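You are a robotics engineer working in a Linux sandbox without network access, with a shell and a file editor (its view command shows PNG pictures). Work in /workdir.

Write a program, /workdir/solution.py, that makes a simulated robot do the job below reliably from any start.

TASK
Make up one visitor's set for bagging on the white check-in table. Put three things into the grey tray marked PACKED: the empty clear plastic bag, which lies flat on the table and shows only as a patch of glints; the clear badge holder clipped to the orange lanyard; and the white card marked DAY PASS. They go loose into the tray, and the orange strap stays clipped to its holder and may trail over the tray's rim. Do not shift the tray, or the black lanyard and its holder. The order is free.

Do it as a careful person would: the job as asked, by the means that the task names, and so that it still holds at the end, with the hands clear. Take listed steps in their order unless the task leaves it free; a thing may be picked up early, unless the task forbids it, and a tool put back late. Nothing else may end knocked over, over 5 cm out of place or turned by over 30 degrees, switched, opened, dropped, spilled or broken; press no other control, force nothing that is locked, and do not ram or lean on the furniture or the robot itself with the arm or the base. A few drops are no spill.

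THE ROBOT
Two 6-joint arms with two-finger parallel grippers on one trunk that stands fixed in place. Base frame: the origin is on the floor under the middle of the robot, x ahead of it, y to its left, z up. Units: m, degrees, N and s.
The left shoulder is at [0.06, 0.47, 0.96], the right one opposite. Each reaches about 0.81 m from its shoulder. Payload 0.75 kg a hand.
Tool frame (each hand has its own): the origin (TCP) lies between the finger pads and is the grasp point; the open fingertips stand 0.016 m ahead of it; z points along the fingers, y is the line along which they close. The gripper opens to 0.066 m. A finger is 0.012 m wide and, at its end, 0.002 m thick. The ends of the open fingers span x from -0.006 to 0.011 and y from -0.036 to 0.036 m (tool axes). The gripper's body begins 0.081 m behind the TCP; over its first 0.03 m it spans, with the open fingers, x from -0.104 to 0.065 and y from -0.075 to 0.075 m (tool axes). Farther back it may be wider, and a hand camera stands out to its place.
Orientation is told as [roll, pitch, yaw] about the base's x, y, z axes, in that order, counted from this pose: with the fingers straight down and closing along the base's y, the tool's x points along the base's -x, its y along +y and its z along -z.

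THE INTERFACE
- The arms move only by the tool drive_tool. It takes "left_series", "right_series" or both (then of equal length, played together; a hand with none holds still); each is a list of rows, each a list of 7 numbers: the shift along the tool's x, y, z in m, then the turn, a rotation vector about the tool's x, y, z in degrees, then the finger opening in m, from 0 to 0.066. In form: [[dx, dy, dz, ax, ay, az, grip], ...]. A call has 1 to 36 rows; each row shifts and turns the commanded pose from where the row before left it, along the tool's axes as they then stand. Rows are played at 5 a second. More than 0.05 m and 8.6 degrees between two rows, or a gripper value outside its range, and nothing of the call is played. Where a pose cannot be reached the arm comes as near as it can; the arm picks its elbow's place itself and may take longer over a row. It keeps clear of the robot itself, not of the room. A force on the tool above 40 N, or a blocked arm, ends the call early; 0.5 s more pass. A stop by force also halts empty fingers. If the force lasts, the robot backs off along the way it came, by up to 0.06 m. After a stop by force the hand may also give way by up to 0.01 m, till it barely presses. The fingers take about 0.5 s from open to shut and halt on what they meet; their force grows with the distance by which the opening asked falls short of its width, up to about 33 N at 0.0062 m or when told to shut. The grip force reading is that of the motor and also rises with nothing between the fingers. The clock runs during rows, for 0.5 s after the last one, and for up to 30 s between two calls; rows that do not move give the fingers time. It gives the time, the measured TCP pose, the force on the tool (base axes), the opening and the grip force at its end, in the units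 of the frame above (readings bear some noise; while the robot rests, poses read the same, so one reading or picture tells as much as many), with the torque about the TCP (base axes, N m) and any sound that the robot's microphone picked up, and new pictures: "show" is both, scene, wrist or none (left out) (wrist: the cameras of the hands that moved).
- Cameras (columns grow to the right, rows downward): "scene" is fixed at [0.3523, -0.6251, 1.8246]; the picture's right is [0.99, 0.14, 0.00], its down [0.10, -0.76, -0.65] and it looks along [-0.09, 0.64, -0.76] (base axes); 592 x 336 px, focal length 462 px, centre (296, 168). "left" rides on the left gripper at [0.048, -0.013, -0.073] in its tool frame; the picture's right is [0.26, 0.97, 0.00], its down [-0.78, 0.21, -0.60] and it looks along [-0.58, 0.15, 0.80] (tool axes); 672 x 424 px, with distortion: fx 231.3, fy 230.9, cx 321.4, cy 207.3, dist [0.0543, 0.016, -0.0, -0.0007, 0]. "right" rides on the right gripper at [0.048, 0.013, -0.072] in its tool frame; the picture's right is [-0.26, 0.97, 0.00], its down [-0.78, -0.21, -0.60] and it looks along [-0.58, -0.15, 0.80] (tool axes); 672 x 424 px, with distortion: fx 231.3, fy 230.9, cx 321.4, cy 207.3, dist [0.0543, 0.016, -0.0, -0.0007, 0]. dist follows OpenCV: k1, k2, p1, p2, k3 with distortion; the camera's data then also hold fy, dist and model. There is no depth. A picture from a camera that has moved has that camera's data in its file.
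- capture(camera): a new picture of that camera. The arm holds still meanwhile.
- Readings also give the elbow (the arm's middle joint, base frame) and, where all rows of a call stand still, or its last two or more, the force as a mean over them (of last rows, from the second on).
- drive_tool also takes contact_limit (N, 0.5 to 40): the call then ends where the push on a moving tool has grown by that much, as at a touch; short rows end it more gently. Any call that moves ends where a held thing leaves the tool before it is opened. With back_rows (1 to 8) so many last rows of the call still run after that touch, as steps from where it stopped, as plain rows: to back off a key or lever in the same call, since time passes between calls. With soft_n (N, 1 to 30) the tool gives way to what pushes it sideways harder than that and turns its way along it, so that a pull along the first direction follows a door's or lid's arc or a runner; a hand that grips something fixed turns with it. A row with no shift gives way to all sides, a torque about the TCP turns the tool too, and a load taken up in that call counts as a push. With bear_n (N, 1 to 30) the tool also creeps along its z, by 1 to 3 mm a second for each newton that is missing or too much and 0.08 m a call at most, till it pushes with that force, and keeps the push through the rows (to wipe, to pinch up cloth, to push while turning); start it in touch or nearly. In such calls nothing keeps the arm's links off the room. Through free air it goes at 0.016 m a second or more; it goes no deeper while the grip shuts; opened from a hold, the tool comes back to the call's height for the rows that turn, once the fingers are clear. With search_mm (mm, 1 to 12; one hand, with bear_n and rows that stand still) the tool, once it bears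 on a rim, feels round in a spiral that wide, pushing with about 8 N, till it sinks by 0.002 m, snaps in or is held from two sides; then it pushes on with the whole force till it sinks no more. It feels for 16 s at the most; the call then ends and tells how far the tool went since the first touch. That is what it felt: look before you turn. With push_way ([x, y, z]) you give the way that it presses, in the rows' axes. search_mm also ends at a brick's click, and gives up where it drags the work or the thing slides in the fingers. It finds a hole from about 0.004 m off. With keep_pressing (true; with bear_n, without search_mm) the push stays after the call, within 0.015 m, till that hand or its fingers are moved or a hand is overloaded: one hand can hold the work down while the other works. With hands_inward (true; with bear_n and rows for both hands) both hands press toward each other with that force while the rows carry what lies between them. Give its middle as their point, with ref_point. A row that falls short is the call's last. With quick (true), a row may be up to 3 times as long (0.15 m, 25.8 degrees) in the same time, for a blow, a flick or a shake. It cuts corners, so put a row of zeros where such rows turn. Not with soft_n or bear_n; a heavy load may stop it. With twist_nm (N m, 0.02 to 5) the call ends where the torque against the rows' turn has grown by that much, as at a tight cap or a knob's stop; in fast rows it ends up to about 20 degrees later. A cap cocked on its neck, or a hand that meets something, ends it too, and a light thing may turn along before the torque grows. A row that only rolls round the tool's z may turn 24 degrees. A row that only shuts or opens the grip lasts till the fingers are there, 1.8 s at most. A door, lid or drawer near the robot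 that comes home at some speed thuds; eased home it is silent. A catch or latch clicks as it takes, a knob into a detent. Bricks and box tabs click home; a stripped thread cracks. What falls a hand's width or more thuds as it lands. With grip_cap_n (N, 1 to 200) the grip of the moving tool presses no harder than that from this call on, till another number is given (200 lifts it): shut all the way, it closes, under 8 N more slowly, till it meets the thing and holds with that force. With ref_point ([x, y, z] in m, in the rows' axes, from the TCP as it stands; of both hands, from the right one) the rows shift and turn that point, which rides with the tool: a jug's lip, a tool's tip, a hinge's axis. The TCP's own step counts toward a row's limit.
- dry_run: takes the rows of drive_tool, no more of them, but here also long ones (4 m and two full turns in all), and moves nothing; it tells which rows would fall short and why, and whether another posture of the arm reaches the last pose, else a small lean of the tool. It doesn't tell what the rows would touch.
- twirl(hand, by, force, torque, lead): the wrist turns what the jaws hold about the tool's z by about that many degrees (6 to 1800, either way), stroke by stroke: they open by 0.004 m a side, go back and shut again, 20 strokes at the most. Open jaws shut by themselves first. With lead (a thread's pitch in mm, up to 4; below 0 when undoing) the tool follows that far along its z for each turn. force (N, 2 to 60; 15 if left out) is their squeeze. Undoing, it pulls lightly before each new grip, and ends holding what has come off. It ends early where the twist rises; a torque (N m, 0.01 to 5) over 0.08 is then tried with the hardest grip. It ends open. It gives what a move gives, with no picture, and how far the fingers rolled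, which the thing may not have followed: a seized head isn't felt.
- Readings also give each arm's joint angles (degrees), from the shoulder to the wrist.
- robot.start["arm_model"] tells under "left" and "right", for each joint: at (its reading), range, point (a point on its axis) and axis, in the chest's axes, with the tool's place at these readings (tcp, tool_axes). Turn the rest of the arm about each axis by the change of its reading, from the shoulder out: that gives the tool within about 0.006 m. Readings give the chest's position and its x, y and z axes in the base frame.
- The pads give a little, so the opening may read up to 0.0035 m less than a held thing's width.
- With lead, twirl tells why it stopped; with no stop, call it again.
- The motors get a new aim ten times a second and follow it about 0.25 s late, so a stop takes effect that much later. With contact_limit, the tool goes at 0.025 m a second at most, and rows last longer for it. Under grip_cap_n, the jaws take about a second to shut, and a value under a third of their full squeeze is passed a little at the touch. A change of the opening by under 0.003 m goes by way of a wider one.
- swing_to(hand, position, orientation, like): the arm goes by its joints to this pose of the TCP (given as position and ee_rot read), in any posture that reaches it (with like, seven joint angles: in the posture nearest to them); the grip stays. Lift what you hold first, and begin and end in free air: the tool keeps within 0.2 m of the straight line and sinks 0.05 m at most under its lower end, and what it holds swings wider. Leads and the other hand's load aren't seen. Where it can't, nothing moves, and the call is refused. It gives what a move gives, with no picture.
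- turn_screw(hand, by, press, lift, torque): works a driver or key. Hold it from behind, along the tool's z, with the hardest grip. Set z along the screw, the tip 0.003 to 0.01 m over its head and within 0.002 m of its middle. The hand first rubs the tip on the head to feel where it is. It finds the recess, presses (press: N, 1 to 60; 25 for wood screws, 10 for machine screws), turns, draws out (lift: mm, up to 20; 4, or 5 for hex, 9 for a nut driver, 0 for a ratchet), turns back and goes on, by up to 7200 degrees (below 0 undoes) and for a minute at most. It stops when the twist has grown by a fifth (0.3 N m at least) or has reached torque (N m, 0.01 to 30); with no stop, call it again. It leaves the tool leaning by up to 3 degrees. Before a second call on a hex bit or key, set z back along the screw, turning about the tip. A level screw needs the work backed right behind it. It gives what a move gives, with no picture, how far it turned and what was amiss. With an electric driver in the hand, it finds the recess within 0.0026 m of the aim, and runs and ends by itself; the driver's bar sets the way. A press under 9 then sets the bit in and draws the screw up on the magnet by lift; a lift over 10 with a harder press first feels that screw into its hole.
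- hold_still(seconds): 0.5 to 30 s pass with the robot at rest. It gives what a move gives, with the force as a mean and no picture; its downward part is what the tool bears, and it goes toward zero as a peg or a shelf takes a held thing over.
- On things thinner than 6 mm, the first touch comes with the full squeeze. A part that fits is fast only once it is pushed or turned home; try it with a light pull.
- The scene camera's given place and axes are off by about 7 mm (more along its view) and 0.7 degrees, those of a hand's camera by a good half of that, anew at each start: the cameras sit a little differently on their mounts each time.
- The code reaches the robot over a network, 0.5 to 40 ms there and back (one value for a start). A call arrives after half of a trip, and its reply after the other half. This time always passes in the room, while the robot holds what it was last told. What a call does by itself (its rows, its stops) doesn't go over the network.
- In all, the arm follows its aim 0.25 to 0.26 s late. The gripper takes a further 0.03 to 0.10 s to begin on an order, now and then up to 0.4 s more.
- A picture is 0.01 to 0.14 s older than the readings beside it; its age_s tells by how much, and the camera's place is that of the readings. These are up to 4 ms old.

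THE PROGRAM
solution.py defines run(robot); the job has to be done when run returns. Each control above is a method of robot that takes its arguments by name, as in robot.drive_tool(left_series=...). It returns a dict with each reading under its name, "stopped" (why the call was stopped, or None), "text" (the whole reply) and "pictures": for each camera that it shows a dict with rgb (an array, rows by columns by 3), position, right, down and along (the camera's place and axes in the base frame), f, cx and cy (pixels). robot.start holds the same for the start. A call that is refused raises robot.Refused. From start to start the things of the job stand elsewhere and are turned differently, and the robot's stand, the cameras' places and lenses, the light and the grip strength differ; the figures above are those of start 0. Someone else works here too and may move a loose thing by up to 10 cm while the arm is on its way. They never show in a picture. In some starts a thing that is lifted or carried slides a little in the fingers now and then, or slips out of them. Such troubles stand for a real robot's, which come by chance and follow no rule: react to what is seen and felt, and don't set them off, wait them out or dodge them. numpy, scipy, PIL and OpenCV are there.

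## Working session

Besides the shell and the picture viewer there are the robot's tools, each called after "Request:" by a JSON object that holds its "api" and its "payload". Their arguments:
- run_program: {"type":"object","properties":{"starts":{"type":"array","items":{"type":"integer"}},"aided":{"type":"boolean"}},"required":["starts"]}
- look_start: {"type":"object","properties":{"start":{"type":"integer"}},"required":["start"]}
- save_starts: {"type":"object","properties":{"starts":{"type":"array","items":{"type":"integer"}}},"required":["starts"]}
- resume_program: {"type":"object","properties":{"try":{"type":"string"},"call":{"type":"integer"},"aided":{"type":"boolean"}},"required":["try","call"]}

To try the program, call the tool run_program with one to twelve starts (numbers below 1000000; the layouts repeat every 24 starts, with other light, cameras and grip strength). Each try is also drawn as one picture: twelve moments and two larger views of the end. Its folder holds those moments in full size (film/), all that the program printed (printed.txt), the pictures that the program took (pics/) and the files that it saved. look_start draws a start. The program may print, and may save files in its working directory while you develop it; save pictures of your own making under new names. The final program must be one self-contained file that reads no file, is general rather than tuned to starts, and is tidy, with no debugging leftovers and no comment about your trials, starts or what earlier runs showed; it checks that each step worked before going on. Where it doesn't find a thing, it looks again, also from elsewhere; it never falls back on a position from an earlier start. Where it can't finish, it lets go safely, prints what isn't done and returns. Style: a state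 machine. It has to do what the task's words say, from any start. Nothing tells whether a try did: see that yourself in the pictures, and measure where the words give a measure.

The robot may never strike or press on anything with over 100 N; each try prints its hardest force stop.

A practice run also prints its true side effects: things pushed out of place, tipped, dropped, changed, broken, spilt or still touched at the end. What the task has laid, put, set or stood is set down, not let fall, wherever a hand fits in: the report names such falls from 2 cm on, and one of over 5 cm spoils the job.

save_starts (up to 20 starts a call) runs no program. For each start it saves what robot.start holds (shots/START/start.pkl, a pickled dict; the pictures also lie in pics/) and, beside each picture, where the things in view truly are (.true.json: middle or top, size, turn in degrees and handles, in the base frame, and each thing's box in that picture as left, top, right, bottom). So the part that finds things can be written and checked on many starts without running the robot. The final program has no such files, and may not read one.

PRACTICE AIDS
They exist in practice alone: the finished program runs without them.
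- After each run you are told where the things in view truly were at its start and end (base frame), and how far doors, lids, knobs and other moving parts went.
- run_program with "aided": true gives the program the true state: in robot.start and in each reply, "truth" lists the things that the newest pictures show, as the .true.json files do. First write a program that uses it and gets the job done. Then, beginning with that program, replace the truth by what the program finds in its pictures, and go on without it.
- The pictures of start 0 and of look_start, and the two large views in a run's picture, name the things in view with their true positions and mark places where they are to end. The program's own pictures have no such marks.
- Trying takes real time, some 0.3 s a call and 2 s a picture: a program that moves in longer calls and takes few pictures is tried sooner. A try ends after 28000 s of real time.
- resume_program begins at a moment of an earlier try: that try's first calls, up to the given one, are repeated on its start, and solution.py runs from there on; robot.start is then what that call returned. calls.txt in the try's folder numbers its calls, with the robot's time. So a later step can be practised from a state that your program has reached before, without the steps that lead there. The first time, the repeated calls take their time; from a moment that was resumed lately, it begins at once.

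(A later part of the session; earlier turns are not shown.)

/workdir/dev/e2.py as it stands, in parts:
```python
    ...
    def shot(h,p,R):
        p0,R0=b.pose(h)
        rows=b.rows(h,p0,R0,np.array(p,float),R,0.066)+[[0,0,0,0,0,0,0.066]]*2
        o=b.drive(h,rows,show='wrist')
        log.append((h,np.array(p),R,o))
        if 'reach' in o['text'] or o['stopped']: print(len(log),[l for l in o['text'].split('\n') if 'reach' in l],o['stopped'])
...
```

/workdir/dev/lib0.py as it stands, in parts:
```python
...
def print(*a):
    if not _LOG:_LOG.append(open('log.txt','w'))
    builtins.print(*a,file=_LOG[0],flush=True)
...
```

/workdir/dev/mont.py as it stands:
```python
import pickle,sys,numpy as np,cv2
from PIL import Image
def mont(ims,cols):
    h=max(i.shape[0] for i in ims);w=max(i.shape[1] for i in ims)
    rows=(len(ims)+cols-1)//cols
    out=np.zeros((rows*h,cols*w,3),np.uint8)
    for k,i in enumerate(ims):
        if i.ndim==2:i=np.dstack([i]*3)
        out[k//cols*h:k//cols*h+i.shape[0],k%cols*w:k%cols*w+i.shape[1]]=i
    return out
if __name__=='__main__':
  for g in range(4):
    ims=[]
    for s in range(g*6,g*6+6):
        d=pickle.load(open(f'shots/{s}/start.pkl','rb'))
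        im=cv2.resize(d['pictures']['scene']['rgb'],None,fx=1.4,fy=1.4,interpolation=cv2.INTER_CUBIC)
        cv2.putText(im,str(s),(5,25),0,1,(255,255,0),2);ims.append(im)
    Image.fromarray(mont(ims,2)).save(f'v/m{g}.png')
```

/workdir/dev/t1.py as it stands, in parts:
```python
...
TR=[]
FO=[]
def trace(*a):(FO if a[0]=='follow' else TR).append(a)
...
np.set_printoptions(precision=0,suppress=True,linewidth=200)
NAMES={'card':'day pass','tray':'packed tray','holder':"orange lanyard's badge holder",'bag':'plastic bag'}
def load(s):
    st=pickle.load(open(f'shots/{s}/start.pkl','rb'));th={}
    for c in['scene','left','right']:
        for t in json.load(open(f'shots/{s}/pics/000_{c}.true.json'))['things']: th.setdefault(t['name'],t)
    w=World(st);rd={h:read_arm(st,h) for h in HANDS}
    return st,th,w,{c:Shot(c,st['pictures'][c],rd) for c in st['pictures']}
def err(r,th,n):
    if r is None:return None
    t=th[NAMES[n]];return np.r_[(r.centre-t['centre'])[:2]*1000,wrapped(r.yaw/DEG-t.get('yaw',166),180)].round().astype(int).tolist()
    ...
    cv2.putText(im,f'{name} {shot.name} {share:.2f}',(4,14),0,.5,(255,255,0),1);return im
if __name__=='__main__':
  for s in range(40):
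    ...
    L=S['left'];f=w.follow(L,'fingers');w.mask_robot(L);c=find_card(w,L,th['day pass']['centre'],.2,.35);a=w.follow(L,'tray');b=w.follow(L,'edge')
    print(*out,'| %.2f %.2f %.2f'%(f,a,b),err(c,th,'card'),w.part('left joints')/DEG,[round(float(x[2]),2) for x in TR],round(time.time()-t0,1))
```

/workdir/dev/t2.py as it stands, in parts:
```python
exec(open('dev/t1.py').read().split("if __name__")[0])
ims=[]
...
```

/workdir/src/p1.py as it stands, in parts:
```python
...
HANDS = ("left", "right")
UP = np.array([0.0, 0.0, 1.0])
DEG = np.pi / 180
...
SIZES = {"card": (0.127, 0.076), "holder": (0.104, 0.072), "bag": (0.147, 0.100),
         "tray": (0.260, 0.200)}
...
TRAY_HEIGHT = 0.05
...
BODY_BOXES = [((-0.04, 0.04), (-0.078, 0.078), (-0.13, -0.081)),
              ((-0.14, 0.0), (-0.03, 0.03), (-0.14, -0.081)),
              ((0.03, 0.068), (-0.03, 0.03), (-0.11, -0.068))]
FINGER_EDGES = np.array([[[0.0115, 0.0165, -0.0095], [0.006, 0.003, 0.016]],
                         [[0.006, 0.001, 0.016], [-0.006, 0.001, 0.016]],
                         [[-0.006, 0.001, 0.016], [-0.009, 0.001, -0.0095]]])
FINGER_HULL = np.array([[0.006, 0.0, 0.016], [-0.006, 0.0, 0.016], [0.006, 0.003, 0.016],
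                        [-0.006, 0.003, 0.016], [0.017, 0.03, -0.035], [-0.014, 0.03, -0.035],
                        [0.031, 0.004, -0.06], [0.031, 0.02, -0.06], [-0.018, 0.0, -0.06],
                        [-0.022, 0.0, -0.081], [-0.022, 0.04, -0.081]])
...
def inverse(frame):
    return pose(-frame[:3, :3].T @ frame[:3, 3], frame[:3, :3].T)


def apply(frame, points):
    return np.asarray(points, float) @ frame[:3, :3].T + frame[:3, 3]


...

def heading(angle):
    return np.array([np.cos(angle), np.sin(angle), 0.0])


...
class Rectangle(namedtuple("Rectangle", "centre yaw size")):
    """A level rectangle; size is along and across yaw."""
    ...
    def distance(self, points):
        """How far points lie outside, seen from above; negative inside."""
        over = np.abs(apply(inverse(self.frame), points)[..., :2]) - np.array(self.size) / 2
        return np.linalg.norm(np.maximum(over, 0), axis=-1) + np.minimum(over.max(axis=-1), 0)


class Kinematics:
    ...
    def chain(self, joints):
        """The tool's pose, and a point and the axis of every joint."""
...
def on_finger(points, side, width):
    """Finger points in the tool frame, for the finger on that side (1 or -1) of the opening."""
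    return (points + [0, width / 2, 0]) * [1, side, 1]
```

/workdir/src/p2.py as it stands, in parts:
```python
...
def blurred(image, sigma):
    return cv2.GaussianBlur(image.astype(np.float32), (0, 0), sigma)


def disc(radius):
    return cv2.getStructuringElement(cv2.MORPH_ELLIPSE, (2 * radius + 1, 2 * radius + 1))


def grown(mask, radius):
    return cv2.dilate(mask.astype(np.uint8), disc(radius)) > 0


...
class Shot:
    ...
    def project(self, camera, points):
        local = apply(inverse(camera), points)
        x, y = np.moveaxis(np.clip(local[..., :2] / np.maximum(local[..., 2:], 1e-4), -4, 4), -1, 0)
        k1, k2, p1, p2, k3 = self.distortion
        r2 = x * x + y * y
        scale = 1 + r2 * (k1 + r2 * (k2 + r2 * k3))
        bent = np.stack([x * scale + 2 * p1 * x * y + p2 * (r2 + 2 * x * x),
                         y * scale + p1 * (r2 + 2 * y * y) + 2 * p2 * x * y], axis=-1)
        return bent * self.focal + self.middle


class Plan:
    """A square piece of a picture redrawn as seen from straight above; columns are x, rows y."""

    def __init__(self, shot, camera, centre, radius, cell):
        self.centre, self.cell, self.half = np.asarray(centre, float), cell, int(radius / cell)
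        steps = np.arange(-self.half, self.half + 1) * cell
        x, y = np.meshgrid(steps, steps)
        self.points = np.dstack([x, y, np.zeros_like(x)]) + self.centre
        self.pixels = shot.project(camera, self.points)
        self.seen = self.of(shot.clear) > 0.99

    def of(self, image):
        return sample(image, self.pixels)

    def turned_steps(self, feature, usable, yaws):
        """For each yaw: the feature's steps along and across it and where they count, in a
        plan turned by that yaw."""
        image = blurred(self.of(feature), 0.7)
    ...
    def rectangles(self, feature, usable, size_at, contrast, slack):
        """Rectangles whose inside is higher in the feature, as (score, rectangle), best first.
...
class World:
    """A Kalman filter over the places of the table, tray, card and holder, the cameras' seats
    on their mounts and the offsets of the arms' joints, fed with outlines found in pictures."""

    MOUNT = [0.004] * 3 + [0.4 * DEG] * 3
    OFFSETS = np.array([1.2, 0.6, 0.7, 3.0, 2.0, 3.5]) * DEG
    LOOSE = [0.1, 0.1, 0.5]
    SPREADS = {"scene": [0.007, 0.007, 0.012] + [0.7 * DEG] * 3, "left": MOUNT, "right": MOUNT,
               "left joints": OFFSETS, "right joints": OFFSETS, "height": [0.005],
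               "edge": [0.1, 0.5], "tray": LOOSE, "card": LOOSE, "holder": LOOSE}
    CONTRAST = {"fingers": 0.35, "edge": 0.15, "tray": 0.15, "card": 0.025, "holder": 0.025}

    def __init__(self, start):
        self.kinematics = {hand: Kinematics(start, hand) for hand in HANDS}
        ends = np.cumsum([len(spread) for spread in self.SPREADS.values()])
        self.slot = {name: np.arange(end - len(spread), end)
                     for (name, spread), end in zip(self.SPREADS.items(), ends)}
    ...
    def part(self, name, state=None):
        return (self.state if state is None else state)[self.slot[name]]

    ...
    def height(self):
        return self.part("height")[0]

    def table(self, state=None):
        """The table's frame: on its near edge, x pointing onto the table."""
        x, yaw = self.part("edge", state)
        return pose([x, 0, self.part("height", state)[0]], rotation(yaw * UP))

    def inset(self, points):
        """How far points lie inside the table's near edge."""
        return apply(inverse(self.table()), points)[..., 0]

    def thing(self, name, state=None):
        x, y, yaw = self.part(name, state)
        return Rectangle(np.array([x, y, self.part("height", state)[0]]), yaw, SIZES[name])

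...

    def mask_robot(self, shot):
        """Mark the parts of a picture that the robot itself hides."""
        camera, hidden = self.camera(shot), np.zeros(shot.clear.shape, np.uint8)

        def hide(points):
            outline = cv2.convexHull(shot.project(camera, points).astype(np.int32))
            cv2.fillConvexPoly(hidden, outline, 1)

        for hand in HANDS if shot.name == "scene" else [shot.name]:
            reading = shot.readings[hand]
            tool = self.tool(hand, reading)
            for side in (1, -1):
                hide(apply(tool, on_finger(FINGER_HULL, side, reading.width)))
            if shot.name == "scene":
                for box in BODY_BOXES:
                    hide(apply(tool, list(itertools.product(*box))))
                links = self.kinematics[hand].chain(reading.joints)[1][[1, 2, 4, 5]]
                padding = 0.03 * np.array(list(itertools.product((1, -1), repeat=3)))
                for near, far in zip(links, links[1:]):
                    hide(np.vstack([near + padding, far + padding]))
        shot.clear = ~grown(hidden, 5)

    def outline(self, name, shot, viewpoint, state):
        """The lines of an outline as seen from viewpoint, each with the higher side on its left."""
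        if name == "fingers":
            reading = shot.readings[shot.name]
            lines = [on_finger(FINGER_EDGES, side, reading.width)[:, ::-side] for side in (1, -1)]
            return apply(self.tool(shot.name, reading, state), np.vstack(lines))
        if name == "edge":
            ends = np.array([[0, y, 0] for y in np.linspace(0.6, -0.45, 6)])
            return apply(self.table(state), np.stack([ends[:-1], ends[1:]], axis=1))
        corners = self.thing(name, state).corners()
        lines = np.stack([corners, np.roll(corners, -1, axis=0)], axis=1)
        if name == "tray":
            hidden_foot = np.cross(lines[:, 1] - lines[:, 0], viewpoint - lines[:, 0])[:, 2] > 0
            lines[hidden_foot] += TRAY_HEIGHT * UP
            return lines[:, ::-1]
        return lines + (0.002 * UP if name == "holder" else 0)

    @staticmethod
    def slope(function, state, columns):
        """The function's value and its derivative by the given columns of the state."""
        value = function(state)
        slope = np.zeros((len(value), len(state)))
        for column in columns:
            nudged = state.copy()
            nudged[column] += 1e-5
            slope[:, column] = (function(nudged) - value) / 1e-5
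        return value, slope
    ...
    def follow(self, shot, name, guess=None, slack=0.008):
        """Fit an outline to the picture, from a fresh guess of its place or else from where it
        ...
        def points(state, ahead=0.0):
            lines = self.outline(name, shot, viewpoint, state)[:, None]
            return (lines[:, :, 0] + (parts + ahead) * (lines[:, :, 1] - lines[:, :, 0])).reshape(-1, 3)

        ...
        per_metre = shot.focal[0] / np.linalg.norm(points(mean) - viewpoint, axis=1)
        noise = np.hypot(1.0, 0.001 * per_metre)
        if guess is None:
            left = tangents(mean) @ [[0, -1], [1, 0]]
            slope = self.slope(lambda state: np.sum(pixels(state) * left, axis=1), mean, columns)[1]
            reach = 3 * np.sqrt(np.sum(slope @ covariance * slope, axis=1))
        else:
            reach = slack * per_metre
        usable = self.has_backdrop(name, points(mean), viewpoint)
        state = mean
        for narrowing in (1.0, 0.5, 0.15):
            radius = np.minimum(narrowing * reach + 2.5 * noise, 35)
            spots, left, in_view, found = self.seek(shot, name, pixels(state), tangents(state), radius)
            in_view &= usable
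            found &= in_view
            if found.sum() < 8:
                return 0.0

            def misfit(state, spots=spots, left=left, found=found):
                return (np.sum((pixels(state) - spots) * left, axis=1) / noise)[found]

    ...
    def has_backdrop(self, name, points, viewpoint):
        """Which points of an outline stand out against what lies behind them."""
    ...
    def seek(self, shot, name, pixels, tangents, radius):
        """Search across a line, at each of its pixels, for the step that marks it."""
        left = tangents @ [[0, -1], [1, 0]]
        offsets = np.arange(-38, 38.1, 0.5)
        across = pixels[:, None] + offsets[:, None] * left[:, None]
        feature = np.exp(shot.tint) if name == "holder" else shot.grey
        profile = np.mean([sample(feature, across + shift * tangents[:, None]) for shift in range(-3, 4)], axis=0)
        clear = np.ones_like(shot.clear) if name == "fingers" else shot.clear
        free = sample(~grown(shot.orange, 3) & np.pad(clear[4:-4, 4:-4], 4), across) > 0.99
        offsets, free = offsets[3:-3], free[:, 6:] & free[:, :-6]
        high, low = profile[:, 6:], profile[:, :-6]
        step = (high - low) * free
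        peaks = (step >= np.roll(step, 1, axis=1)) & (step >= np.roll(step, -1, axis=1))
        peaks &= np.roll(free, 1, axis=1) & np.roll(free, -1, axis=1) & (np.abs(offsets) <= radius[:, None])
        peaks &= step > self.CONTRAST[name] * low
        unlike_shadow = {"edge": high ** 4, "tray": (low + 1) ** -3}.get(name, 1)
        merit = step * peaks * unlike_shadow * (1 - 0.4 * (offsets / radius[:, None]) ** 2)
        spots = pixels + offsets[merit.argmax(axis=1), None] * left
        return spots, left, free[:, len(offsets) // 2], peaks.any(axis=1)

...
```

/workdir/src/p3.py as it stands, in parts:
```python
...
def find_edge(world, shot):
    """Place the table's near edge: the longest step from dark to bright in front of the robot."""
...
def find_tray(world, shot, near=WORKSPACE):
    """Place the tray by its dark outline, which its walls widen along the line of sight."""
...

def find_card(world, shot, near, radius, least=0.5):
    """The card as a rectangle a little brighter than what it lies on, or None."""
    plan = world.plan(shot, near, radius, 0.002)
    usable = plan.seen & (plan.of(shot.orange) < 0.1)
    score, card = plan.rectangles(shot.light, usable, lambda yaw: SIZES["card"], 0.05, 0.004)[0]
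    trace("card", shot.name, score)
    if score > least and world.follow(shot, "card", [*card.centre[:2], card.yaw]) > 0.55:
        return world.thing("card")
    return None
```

View /workdir/v/a.png

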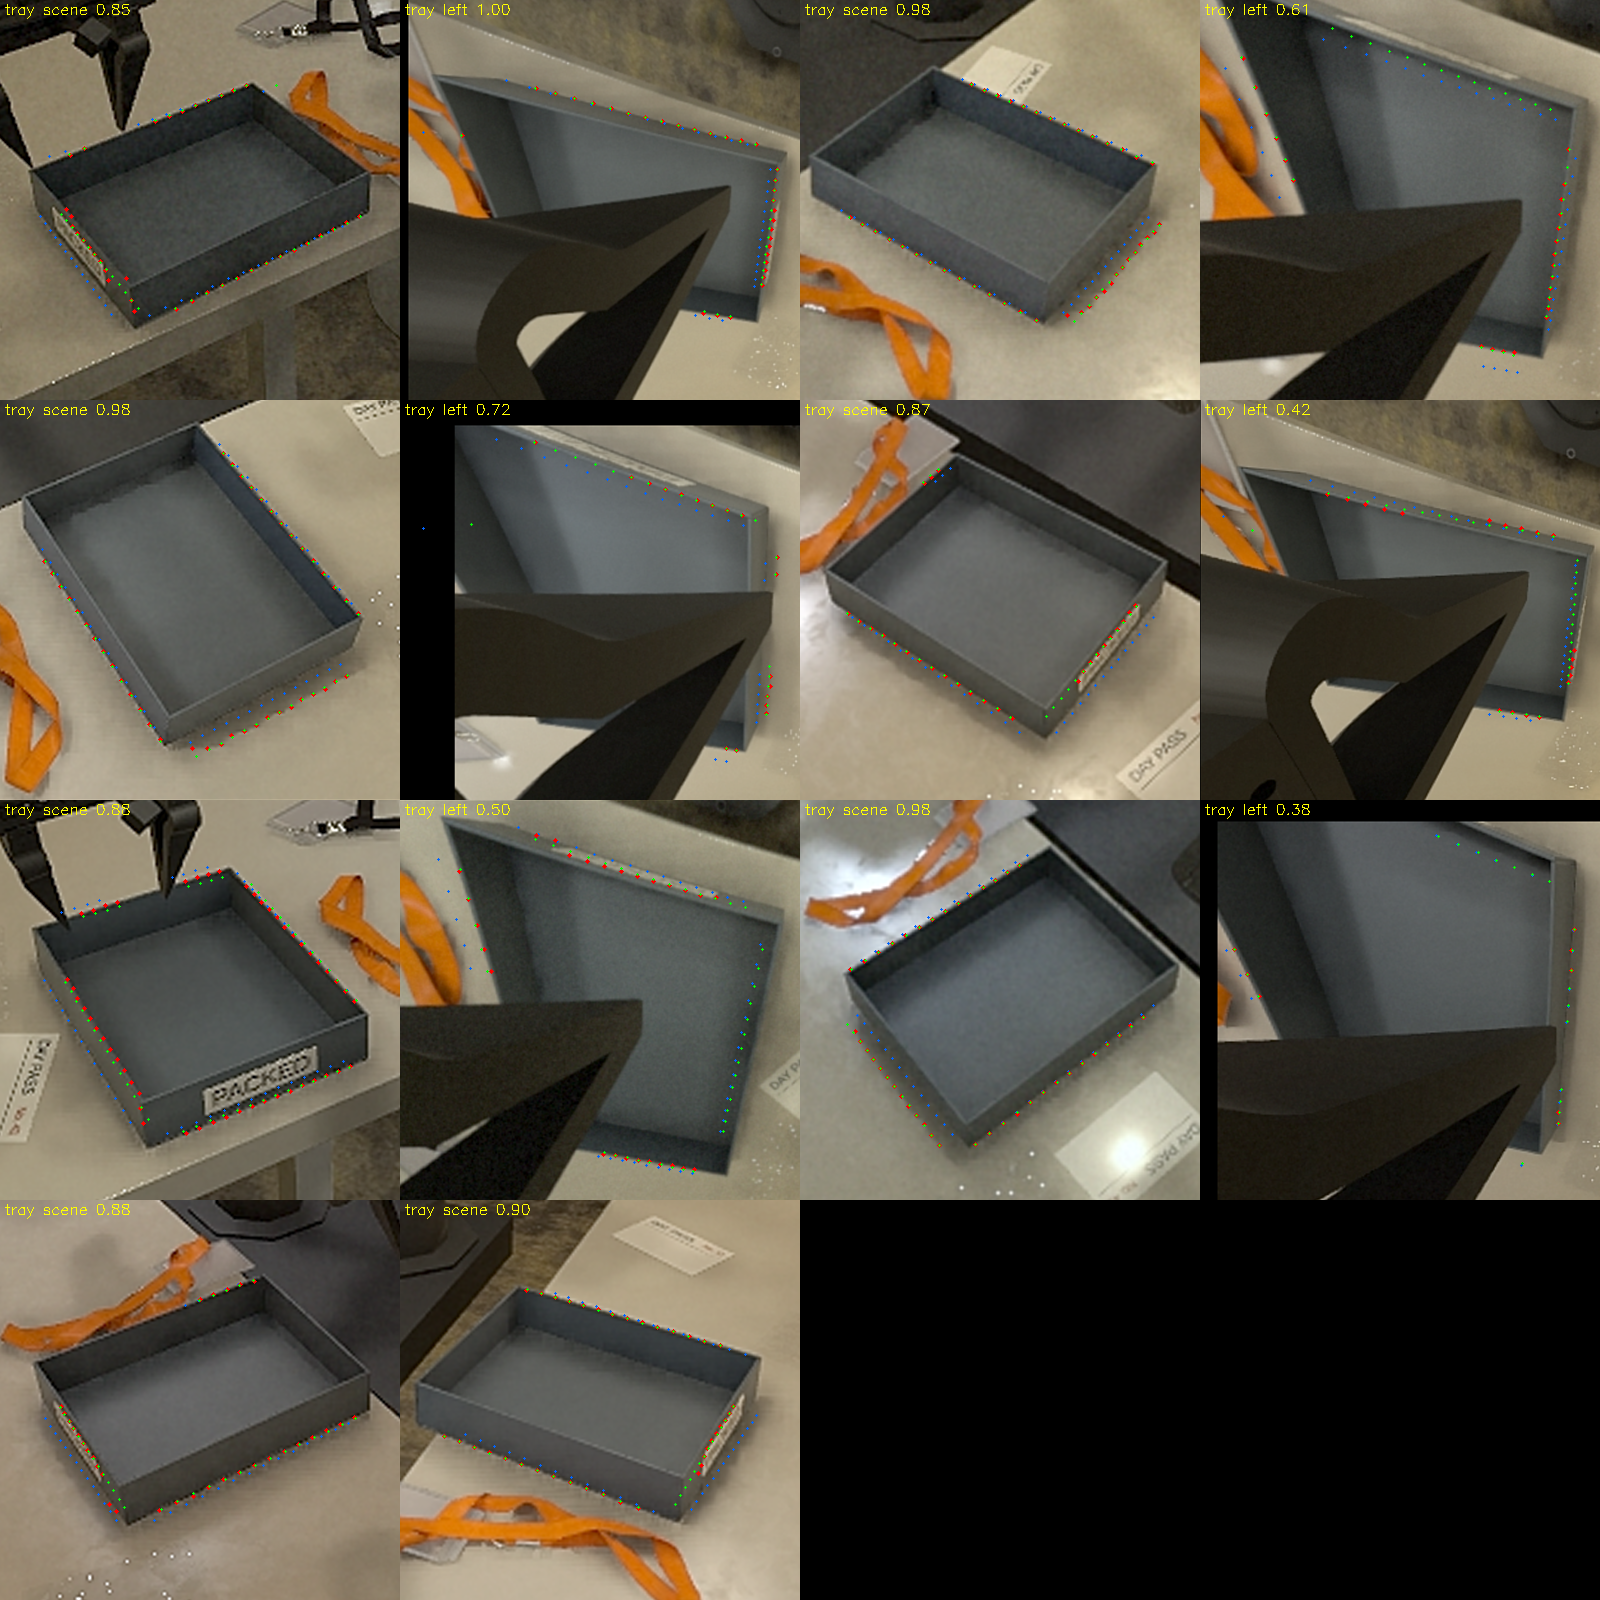

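```bash
cd /workdir && python - <<'E'
s=open('src/p2.py').read()
old=s[s.index("    def outline("):s.index("    @staticmethod\n    def slope")]
new='''    def outline(self, name, shot, viewpoint, state):
        """The lines of an outline as seen from viewpoint, each with the higher side on its left."""
        if name == "fingers":
            reading = shot.readings[shot.name]
            lines = [on_finger(FINGER_EDGES, side, reading.width)[:, ::-side] for side in (1, -1)]
            return apply(self.tool(shot.name, reading, state), np.vstack(lines))
        if name == "edge":
            ends = np.array([[0, y, 0] for y in np.linspace(0.6, -0.45, 8)])
            return apply(self.table(state), np.stack([ends[:-1], ends[1:]], axis=1))
        corners = self.thing(name, state).corners()
        lines = np.stack([corners, np.roll(corners, -1, axis=0)], axis=1)
        if name == "tray":
            hidden_foot = np.cross(lines[:, 1] - lines[:, 0], viewpoint - lines[:, 0])[:, 2] > 0
            lines[hidden_foot] += TRAY_HEIGHT * UP
            return lines[:, ::-1]
        return lines + (0.002 * UP if name == "holder" else 0)

'''
s=s.replace(old,new)
s=s.replace("""        usable = self.has_backdrop(name, points(mean), viewpoint)
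""","""        usable = self.has_backdrop(name, points(mean), viewpoint)
        among_shadows = (name == "tray") & (points(mean)[:, 2] < self.height + TRAY_HEIGHT / 2)
        doubt = np.where(among_shadows, 0.05 * per_metre, noise)
""").replace("* left, axis=1) / noise)[found]","* left, axis=1) / doubt)[found]").replace("(low + 1) ** -3","1 / (low + 1)")
open('src/p2.py','w').write(s)
s=open('src/p3.py').read()
s=s[:s.index("def find_card")]+'''def find_flat(world, shot, name, near, radius):
    """Place the card, a little brighter than what it lies on, or the holder, a little bluer and
    always beside the orange strap. Returns its rectangle, or None."""
    plan = world.plan(shot, near, radius, 0.002)
    strap = plan.of(shot.orange) > 0.1
    usable = plan.seen & (plan.of(world.tray_mask(shot)) < 0.1)
    if name == "holder":
        usable &= grown(strap, 45) & (world.inset(plan.points) > 0)
        feature, contrast, least = shot.tint, 0.04, 0.2
    else:
        usable &= plan.of(shot.tint) < np.median(plan.of(shot.tint)[usable]) + 0.06
        feature, contrast, least = shot.light, 0.05, 0.42
    score, found = plan.rectangles(feature, usable & ~strap, lambda yaw: SIZES[name], contrast, 0.004)[0]
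    trace(name, shot.name, score)
    if score > least and world.follow(shot, name, [*found.centre[:2], found.yaw]) > 0.55:
        return world.thing(name)
    return None


def glints(world, shot, above=0.0):
    """Where small bright specks on plain ground lie, taken to be that far above the table."""
    grey = blurred(shot.rgb.mean(axis=2), 0.5) + 6
    ground = cv2.medianBlur(np.clip(grey, 1, 255).astype(np.uint8), 11).astype(np.float32)
    grain = 1.5 * np.median(np.abs(grey - ground))
    rise = grey - np.maximum(ground, cv2.morphologyEx(grey, cv2.MORPH_OPEN, disc(3)))
    specks = (rise > 0.06 * ground + 4 * grain) & (grey >= cv2.dilate(grey, disc(1)))
    plain = cv2.erode(shot.grey, disc(5)) > 0.8 * ground - 3 * grain
    rows, columns = np.nonzero(specks & plain & shot.clear & ~grown(shot.orange, 6))
    return shot.on_level(world.camera(shot), np.column_stack([columns, rows]), world.height + above)
'''
open('src/p3.py','w').write(s)
s=open('src/p2.py').read()
s=s.replace("""        return bent * self.focal + self.middle
""",'''        return bent * self.focal + self.middle

    def on_level(self, camera, pixels, height):
        """Where the downward rays through these pixels meet the level at that height."""
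        if not len(pixels):
            return np.zeros((0, 3))
        flat = cv2.undistortPoints(((pixels - self.middle) / self.focal)[:, None], np.eye(3),
                                   np.array(self.distortion, float))[:, 0]
        rays = np.column_stack([flat, np.ones(len(flat))]) @ camera[:3, :3].T
        rays = rays[rays[:, 2] < -0.05]
        return camera[:3, 3] + rays * (height - camera[2, 3]) / rays[:, 2:]

    def covered(self, camera, points):
        """The pixels that the hull of these points covers."""
        mask = np.zeros(self.clear.shape, np.uint8)
        ahead = points[apply(inverse(camera), points)[:, 2] > 0.005]
        if len(ahead):
            cv2.fillConvexPoly(mask, cv2.convexHull(self.project(camera, ahead).astype(np.int32)), 1)
        return mask > 0
''')
old=s[s.index("    def mask_robot("):s.index("    def outline(")]
new='''    def mask_robot(self, shot):
        """Mark the parts of a picture that the robot itself hides."""
        hulls = []
        for hand in HANDS if shot.name == "scene" else [shot.name]:
            reading = shot.readings[hand]
            tool = self.tool(hand, reading)
            hulls += [apply(tool, on_finger(FINGER_HULL, side, reading.width)) for side in (1, -1)]
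            if shot.name == "scene":
                hulls += [apply(tool, lattice(box, 2)) for box in BODY_BOXES]
                links = self.kinematics[hand].chain(reading.joints)[1][[1, 2, 4, 5]]
                padding = lattice([(-0.03, 0.03)] * 3, 2)
                hulls += [np.vstack([near + padding, far + padding]) for near, far in zip(links, links[1:])]
        camera = self.camera(shot)
        shot.clear = ~grown(np.any([shot.covered(camera, hull) for hull in hulls], axis=0), 5)

    def tray_mask(self, shot):
        length, width = SIZES["tray"]
        box = lattice([(-length / 2, length / 2), (-width / 2, width / 2), (0, TRAY_HEIGHT)], 6)
        return shot.covered(self.camera(shot), apply(self.thing("tray").frame, box))

'''
s=s.replace(old,new)
open('src/p2.py','w').write(s)
s=open('src/p1.py').read()
s=s.replace('''def heading(angle):''','''def lattice(box, count):
    """Points spread through a box, so many along each of its ranges."""
    return np.array(list(itertools.product(*(np.linspace(*span, count) for span in box))))


def heading(angle):''')
open('src/p1.py','w').write(s)
E
cat > dev/t3.py <<'E'
exec(open('dev/t1.py').read().split("if __name__")[0])
ims=[]
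for s in range(40):
    st,th,w,S=load(s);sc=S['scene'];FO.clear();TR.clear()
    w.mask_robot(sc);e=find_edge(w,sc);t=find_tray(w,sc);c=find_flat(w,sc,'card',[.45,.2],.45);h=find_flat(w,sc,'holder',[.45,0],.45)
    out=[s,err(w.thing('tray'),th,'tray'),err(c,th,'card'),err(h,th,'holder')]
    L=S['left'];f=w.follow(L,'fingers');w.mask_robot(L);c=find_flat(w,L,'card',th['day pass']['centre'],.2);b=w.follow(L,'edge');a=w.follow(L,'tray')
    bag=Rectangle(np.array(th['plastic bag']['centre']),-14*DEG,SIZES['bag'])
    im=np.zeros((200,320,3),np.uint8)+40;P=lambda p:np.c_[(.75-p[:,1])*250,(.95-p[:,0])*250].astype(np.int32)
    cv2.polylines(im,[P(bag.corners()),P(w.thing('tray').corners()),P(w.thing('card').corners())],True,(120,120,120))
    for sh,col in((sc,(255,255,0)),(L,(0,255,255))):
        g=glints(w,sh);out.append(int((bag.distance(g)<.03).sum()))
        for p in P(g):cv2.circle(im,tuple(p.tolist()),0,col,-1)
    cv2.putText(im,str(s),(4,14),0,.5,(255,255,255),1);im[0]=im[:,0]=0;ims.append(im)
    print(*out,'%.2f %.2f %.2f'%(f,a,b),err(c,th,'card'),w.part('left joints')/DEG,[round(float(x[2]),2) for x in TR])
Image.fromarray(mont(ims,5)).save('v/a.png')
E
OMP_NUM_THREADS=1 python dev/t3.py
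```

```text
0 [-14, -11, -89] [-8, -11, 0] [-10, -6, 0] 9 48 1.00 0.00 1.00 [-4, -5, -1] [ 0. -0. -0.  1. -0. -1.] [0.69, 0.67, 0.32, 0.6]
1 [-8, 3, -90] [-7, -1, -1] None 28 36 1.00 1.00 1.00 [-2, -1, -1] [ 0. -0. -0.  3. -0. -0.] [0.55, 1.0, 0.14, 0.71]
2 [11, 4, -90] [-2, 2, -1] [-6, 14, -3] 7 39 0.97 0.67 1.00 [-2, -2, -1] [-0. -0.  0.  1.  0.  1.] [0.65, 0.92, 0.21, 0.59]
3 [-17, -1, 88] [-7, 0, -1] None 46 34 1.00 1.00 0.94 None [ 0. -0. -0.  1. -0. -2.] [0.46, 0.87, 0.13, 0.28]
4 [-23, -11, 90] [-14, -10, -1] None 41 27 1.00 1.00 1.00 [0, -4, -1] [ 0. -0. -0.  3. -2. -0.] [0.6, 0.98, 0.18, 0.5]
5 [-7, -7, -89] [-5, -9, 0] None 3 33 1.00 0.91 1.00 [-2, -10, 0] [-0. -0. -0.  6.  1.  4.] [0.55, 0.63, 0.16, 0.49]
6 [15, -5, 90] [4, -4, -1] None 38 5 0.90 1.00 1.00 [-120, -130, 1] [ 1. -0. -0. -4. -0. -6.] [0.52, 1.01, 0.15, 0.49]
7 [-9, -11, -89] [-9, -9, 0] None 9 46 1.00 0.64 1.00 [-1, 4, 0] [ 1. -0. -0.  2. -2. -1.] [0.6, 0.67, 0.13, 0.89]
8 [-3, 19, 90] [-6, 14, 0] None 46 10 0.77 0.50 1.00 [0, 13, 0] [ 0. -0. -0. -0. -1.  0.] [0.5, 0.97, 0.13, 0.47]
9 [8, -20, -90] [17, -25, -1] None 12 40 0.97 1.00 0.91 None [-0.  0. -0.  1. -1.  3.] [0.67, 0.98, 0.2, 0.38]
10 [-2, -11, -89] [-4, -11, 0] None 27 26 0.97 1.00 1.00 [-11, -29, 65] [ 1. -0. -0. -2. -0. -1.] [0.49, 0.98, 0.19, 0.47]
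11 [16, -33, 89] [6, -40, -1] None 22 39 0.97 0.94 1.00 [0, -18, -2] [ 0.  0.  0.  1. -1.  2.] [0.79, 0.99, 0.2, 0.7]
12 [33, -5, -90] [7, -8, 1] [15, -3, -1] 21 32 1.00 0.95 1.00 None [-0. -0. -0. -2. -1.  2.] [0.77, 0.99, 0.23, 0.4]
13 [1, -5, -89] [0, -3, 1] None 14 35 1.00 1.00 1.00 [1, 1, 0] [-0.  0.  0.  1. -0.  4.] [0.49, 0.98, 0.17, 0.51]
14 [-55, -6, -90] [-11, -8, -1] None 33 26 1.00 0.00 1.00 [-4, -3, 0] [ 1. -0. -0. -2. -0. -3.] [0.66, 0.98, 0.18, 0.61]
15 [-14, 9, -89] [-11, 0, 0] None 22 21 1.00 1.00 1.00 None [ 0. -0. -0.  0. -1.  3.] [0.67, 0.86, 0.15, 0.41]
16 [9, -9, 89] [6, -10, -1] [4, -3, -1] 14 15 0.97 0.67 1.00 [11, -8, -1] [-0.  0.  0.  2. -0. -0.] [0.73, 0.98, 0.23, 0.46]
17 [5, 6, 89] [9, 8, -2] None 12 33 1.00 0.91 1.00 [5, -4, -2] [-1.  0.  0.  1.  0.  4.] [0.67, 1.01, 0.15, 0.44]
18 [-13, -17, 90] [-10, -18, -1] [-7, -11, -1] 25 39 0.97 1.00 1.00 [-4, -9, -1] [ 1.  0.  0.  2.  0. -2.] [0.61, 0.98, 0.23, 0.52]
19 [12, -7, -89] [-2, -8, 0] [10, -3, -1] 29 34 1.00 0.44 1.00 [0, -8, 1] [-0.  0.  0.  2. -0.  1.] [0.82, 0.99, 0.24, 0.63]
20 [-11, 3, -89] [-19, 2, -1] None 42 30 0.97 0.80 1.00 None [ 0. -0. -0. -0.  1. -1.] [0.48, 0.81, 0.05, 0.27]
21 [-8, 16, -90] [-8, 11, -1] None 23 11 1.00 1.00 1.00 [-138, 25, 71] [ 0. -0. -0. -3.  1.  0.] [0.72, 0.94, 0.16, 0.47]
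22 [3, -31, -90] None [-11, -20, 0] 10 26 1.00 1.00 1.00 [7, 4, -1] [ 0. -0. -0.  4. -2.  2.] [0.64, 0.28, 0.24, 0.48]
23 [18, -5, 89] [1, -3, 0] None 16 34 1.00 0.93 1.00 None [ 0. -0. -0. -1. -0. -2.] [0.45, 0.99, 0.19, 0.31]
24 [-20, 1, 89] [-6, -1, -1] None 44 30 0.80 1.00 1.00 [1, 1, -1] [ 0. -0. -0.  1. -1.  1.] [0.45, 0.99, 0.26, 0.51]
25 [-11, 7, -89] [-13, 10, -1] None 5 28 1.00 1.00 1.00 [-4, 5, -1] [-0. -0. -0.  2. -1. -0.] [0.96, 0.59, 0.2, 0.63]
26 [25, -7, -89] [3, -9, 0] [9, -5, 0] 25 35 1.00 1.00 1.00 None [-0. -0. -0. -0. -1.  1.] [0.74, 1.0, 0.22, 0.4]
27 [-16, -18, -89] [-5, -16, 0] None 7 36 1.00 0.00 1.00 None [ 0.  0. -0. -0. -0. -2.] [0.52, 0.97, 0.22, 0.4]
28 [10, -15, 90] [-3, -17, 0] [2, -6, -2] 30 44 0.93 0.48 1.00 [6, -5, 0] [ 0.  0. -0.  1. -2. -0.] [0.52, 0.98, 0.22, 0.68]
29 [-10, 6, 89] [-10, 3, 0] None 46 18 1.00 0.97 1.00 [114, 15, -88] [ 2. -1. -0. -2.  2.  3.] [0.5, 0.99, 0.11, 0.44]
30 [-9, 2, 90] [-6, 1, 0] None 61 0 0.77 0.00 0.00 [-123, -56, -3] [-0.  1.  1.  9.  1. -0.] [0.53, 1.01, 0.11, 0.43]
31 [-8, 4, 90] [-4, 3, 0] None 6 32 0.97 0.79 1.00 [-3, 8, 0] [ 0. -0. -0.  3. -2. -1.] [0.67, 0.97, 0.18, 0.75]
32 [-11, 10, -89] [-9, 4, 0] None 55 18 0.93 0.80 1.00 [-3, 3, 0] [ 1. -0. -0.  0. -0. -0.] [0.5, 0.75, 0.09, 0.67]
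33 [3, -5, -89] [-2, -12, 1] None 38 22 0.73 0.97 0.97 None [-0. -0. -0.  1. -1.  4.] [0.61, 0.96, 0.15, 0.36]
34 [-1, -5, -88] [-6, -4, 1] None 41 29 0.70 0.90 0.98 None [ 0.  0.  0.  0.  1. -1.] [0.5, 0.96, 0.18, 0.36]
35 [32, 8, 89] [14, 4, -1] None 47 43 0.93 0.88 1.00 [5, 3, -1] [-1.  0.  0.  1. -0.  1.] [0.8, 1.0, 0.2, 0.69]
36 [5, -9, -89] [3, -11, 1] None 47 29 0.93 0.66 1.00 [3, -2, 0] [ 0.  0.  0. -3. -1.  2.] [0.63, 0.98, 0.18, 0.48]
37 [2, -2, -89] [0, 1, 0] [3, 5, -1] 29 33 0.97 0.00 1.00 None [-0. -0. -0. -1. -0.  3.] [0.7, 0.99, 0.22, 0.33]
38 [-32, -4, 88] [-13, -5, -1] None 42 33 1.00 0.00 1.00 [-5, -2, 0] [ 1. -0.  0. -2. -0. -3.] [0.46, 0.98, 0.22, 0.61]
39 [12, 1, -90] [4, -8, 0] None 30 15 1.00 0.70 1.00 [4, 1, 0] [ 0.  0. -0. -2. -4.  2.] [0.67, 0.97, 0.16, 0.49]
```

View /workdir/v/a.png

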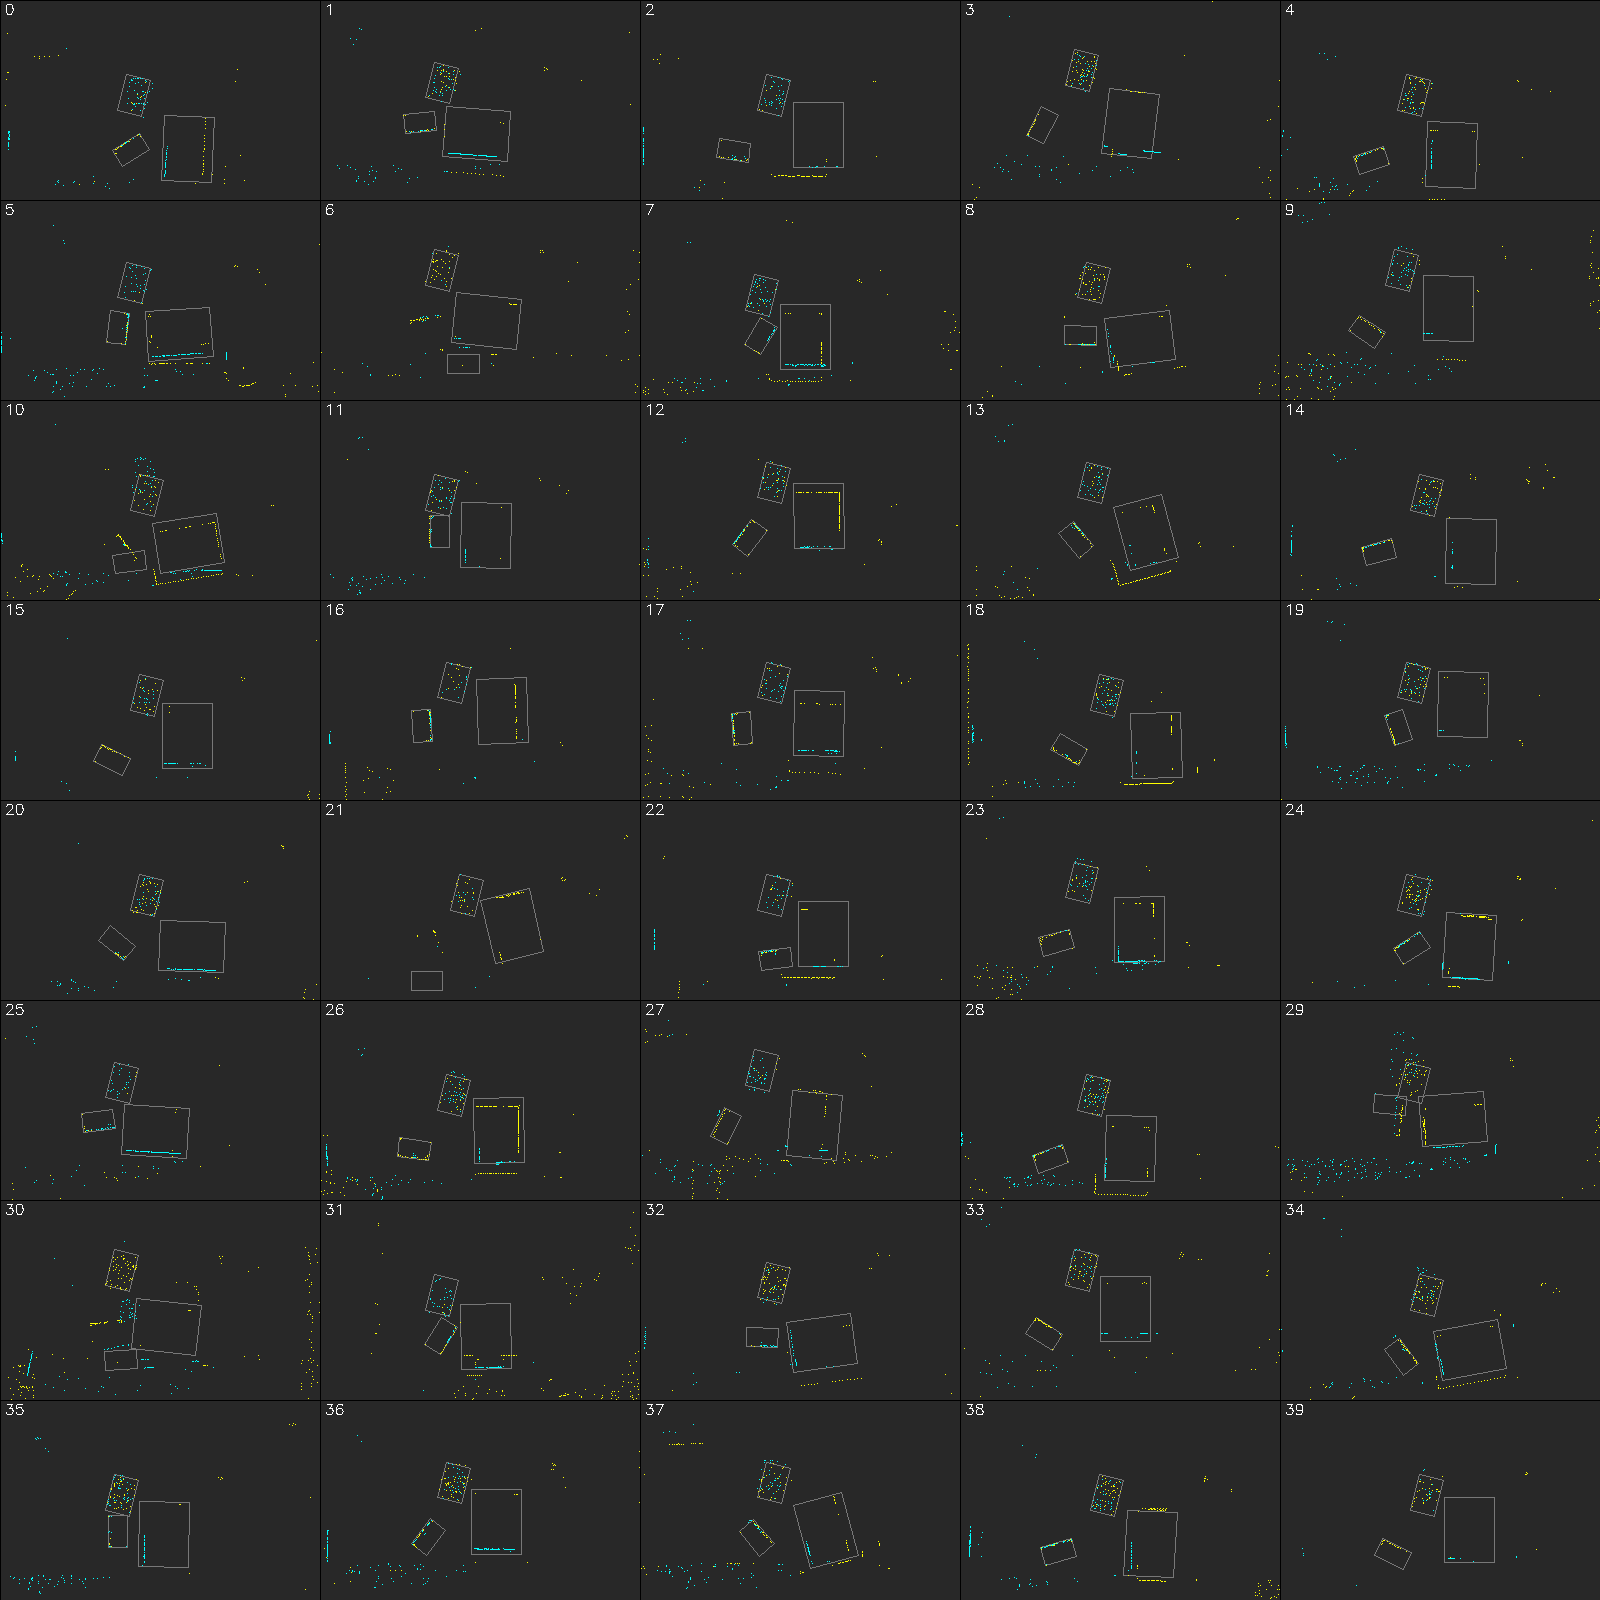

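```bash
cd /workdir && cat > dev/t2.py <<'E'
exec(open('dev/t1.py').read().split("if __name__")[0])
ims=[]
for s in range(24):
    st,th,w,S=load(s+8);sc=S['scene']
    p=w.plan(sc,np.array(th[NAMES['holder']]['centre'])+[.02,0,0],.0995,.001)
    im=(255*(p.of(sc.rgb)/255)**.8).astype(np.uint8);t=p.of(sc.tint);t=np.clip(128+(t-np.median(t[:,130:]))*700,0,255).astype(np.uint8)
    cv2.putText(im,str(s+8),(4,14),0,.5,(255,255,0),1);ims+=[im,t]
Image.fromarray(mont(ims,8)).save('v/a.png')
E
python dev/t2.py
```

```text
(no output)
```

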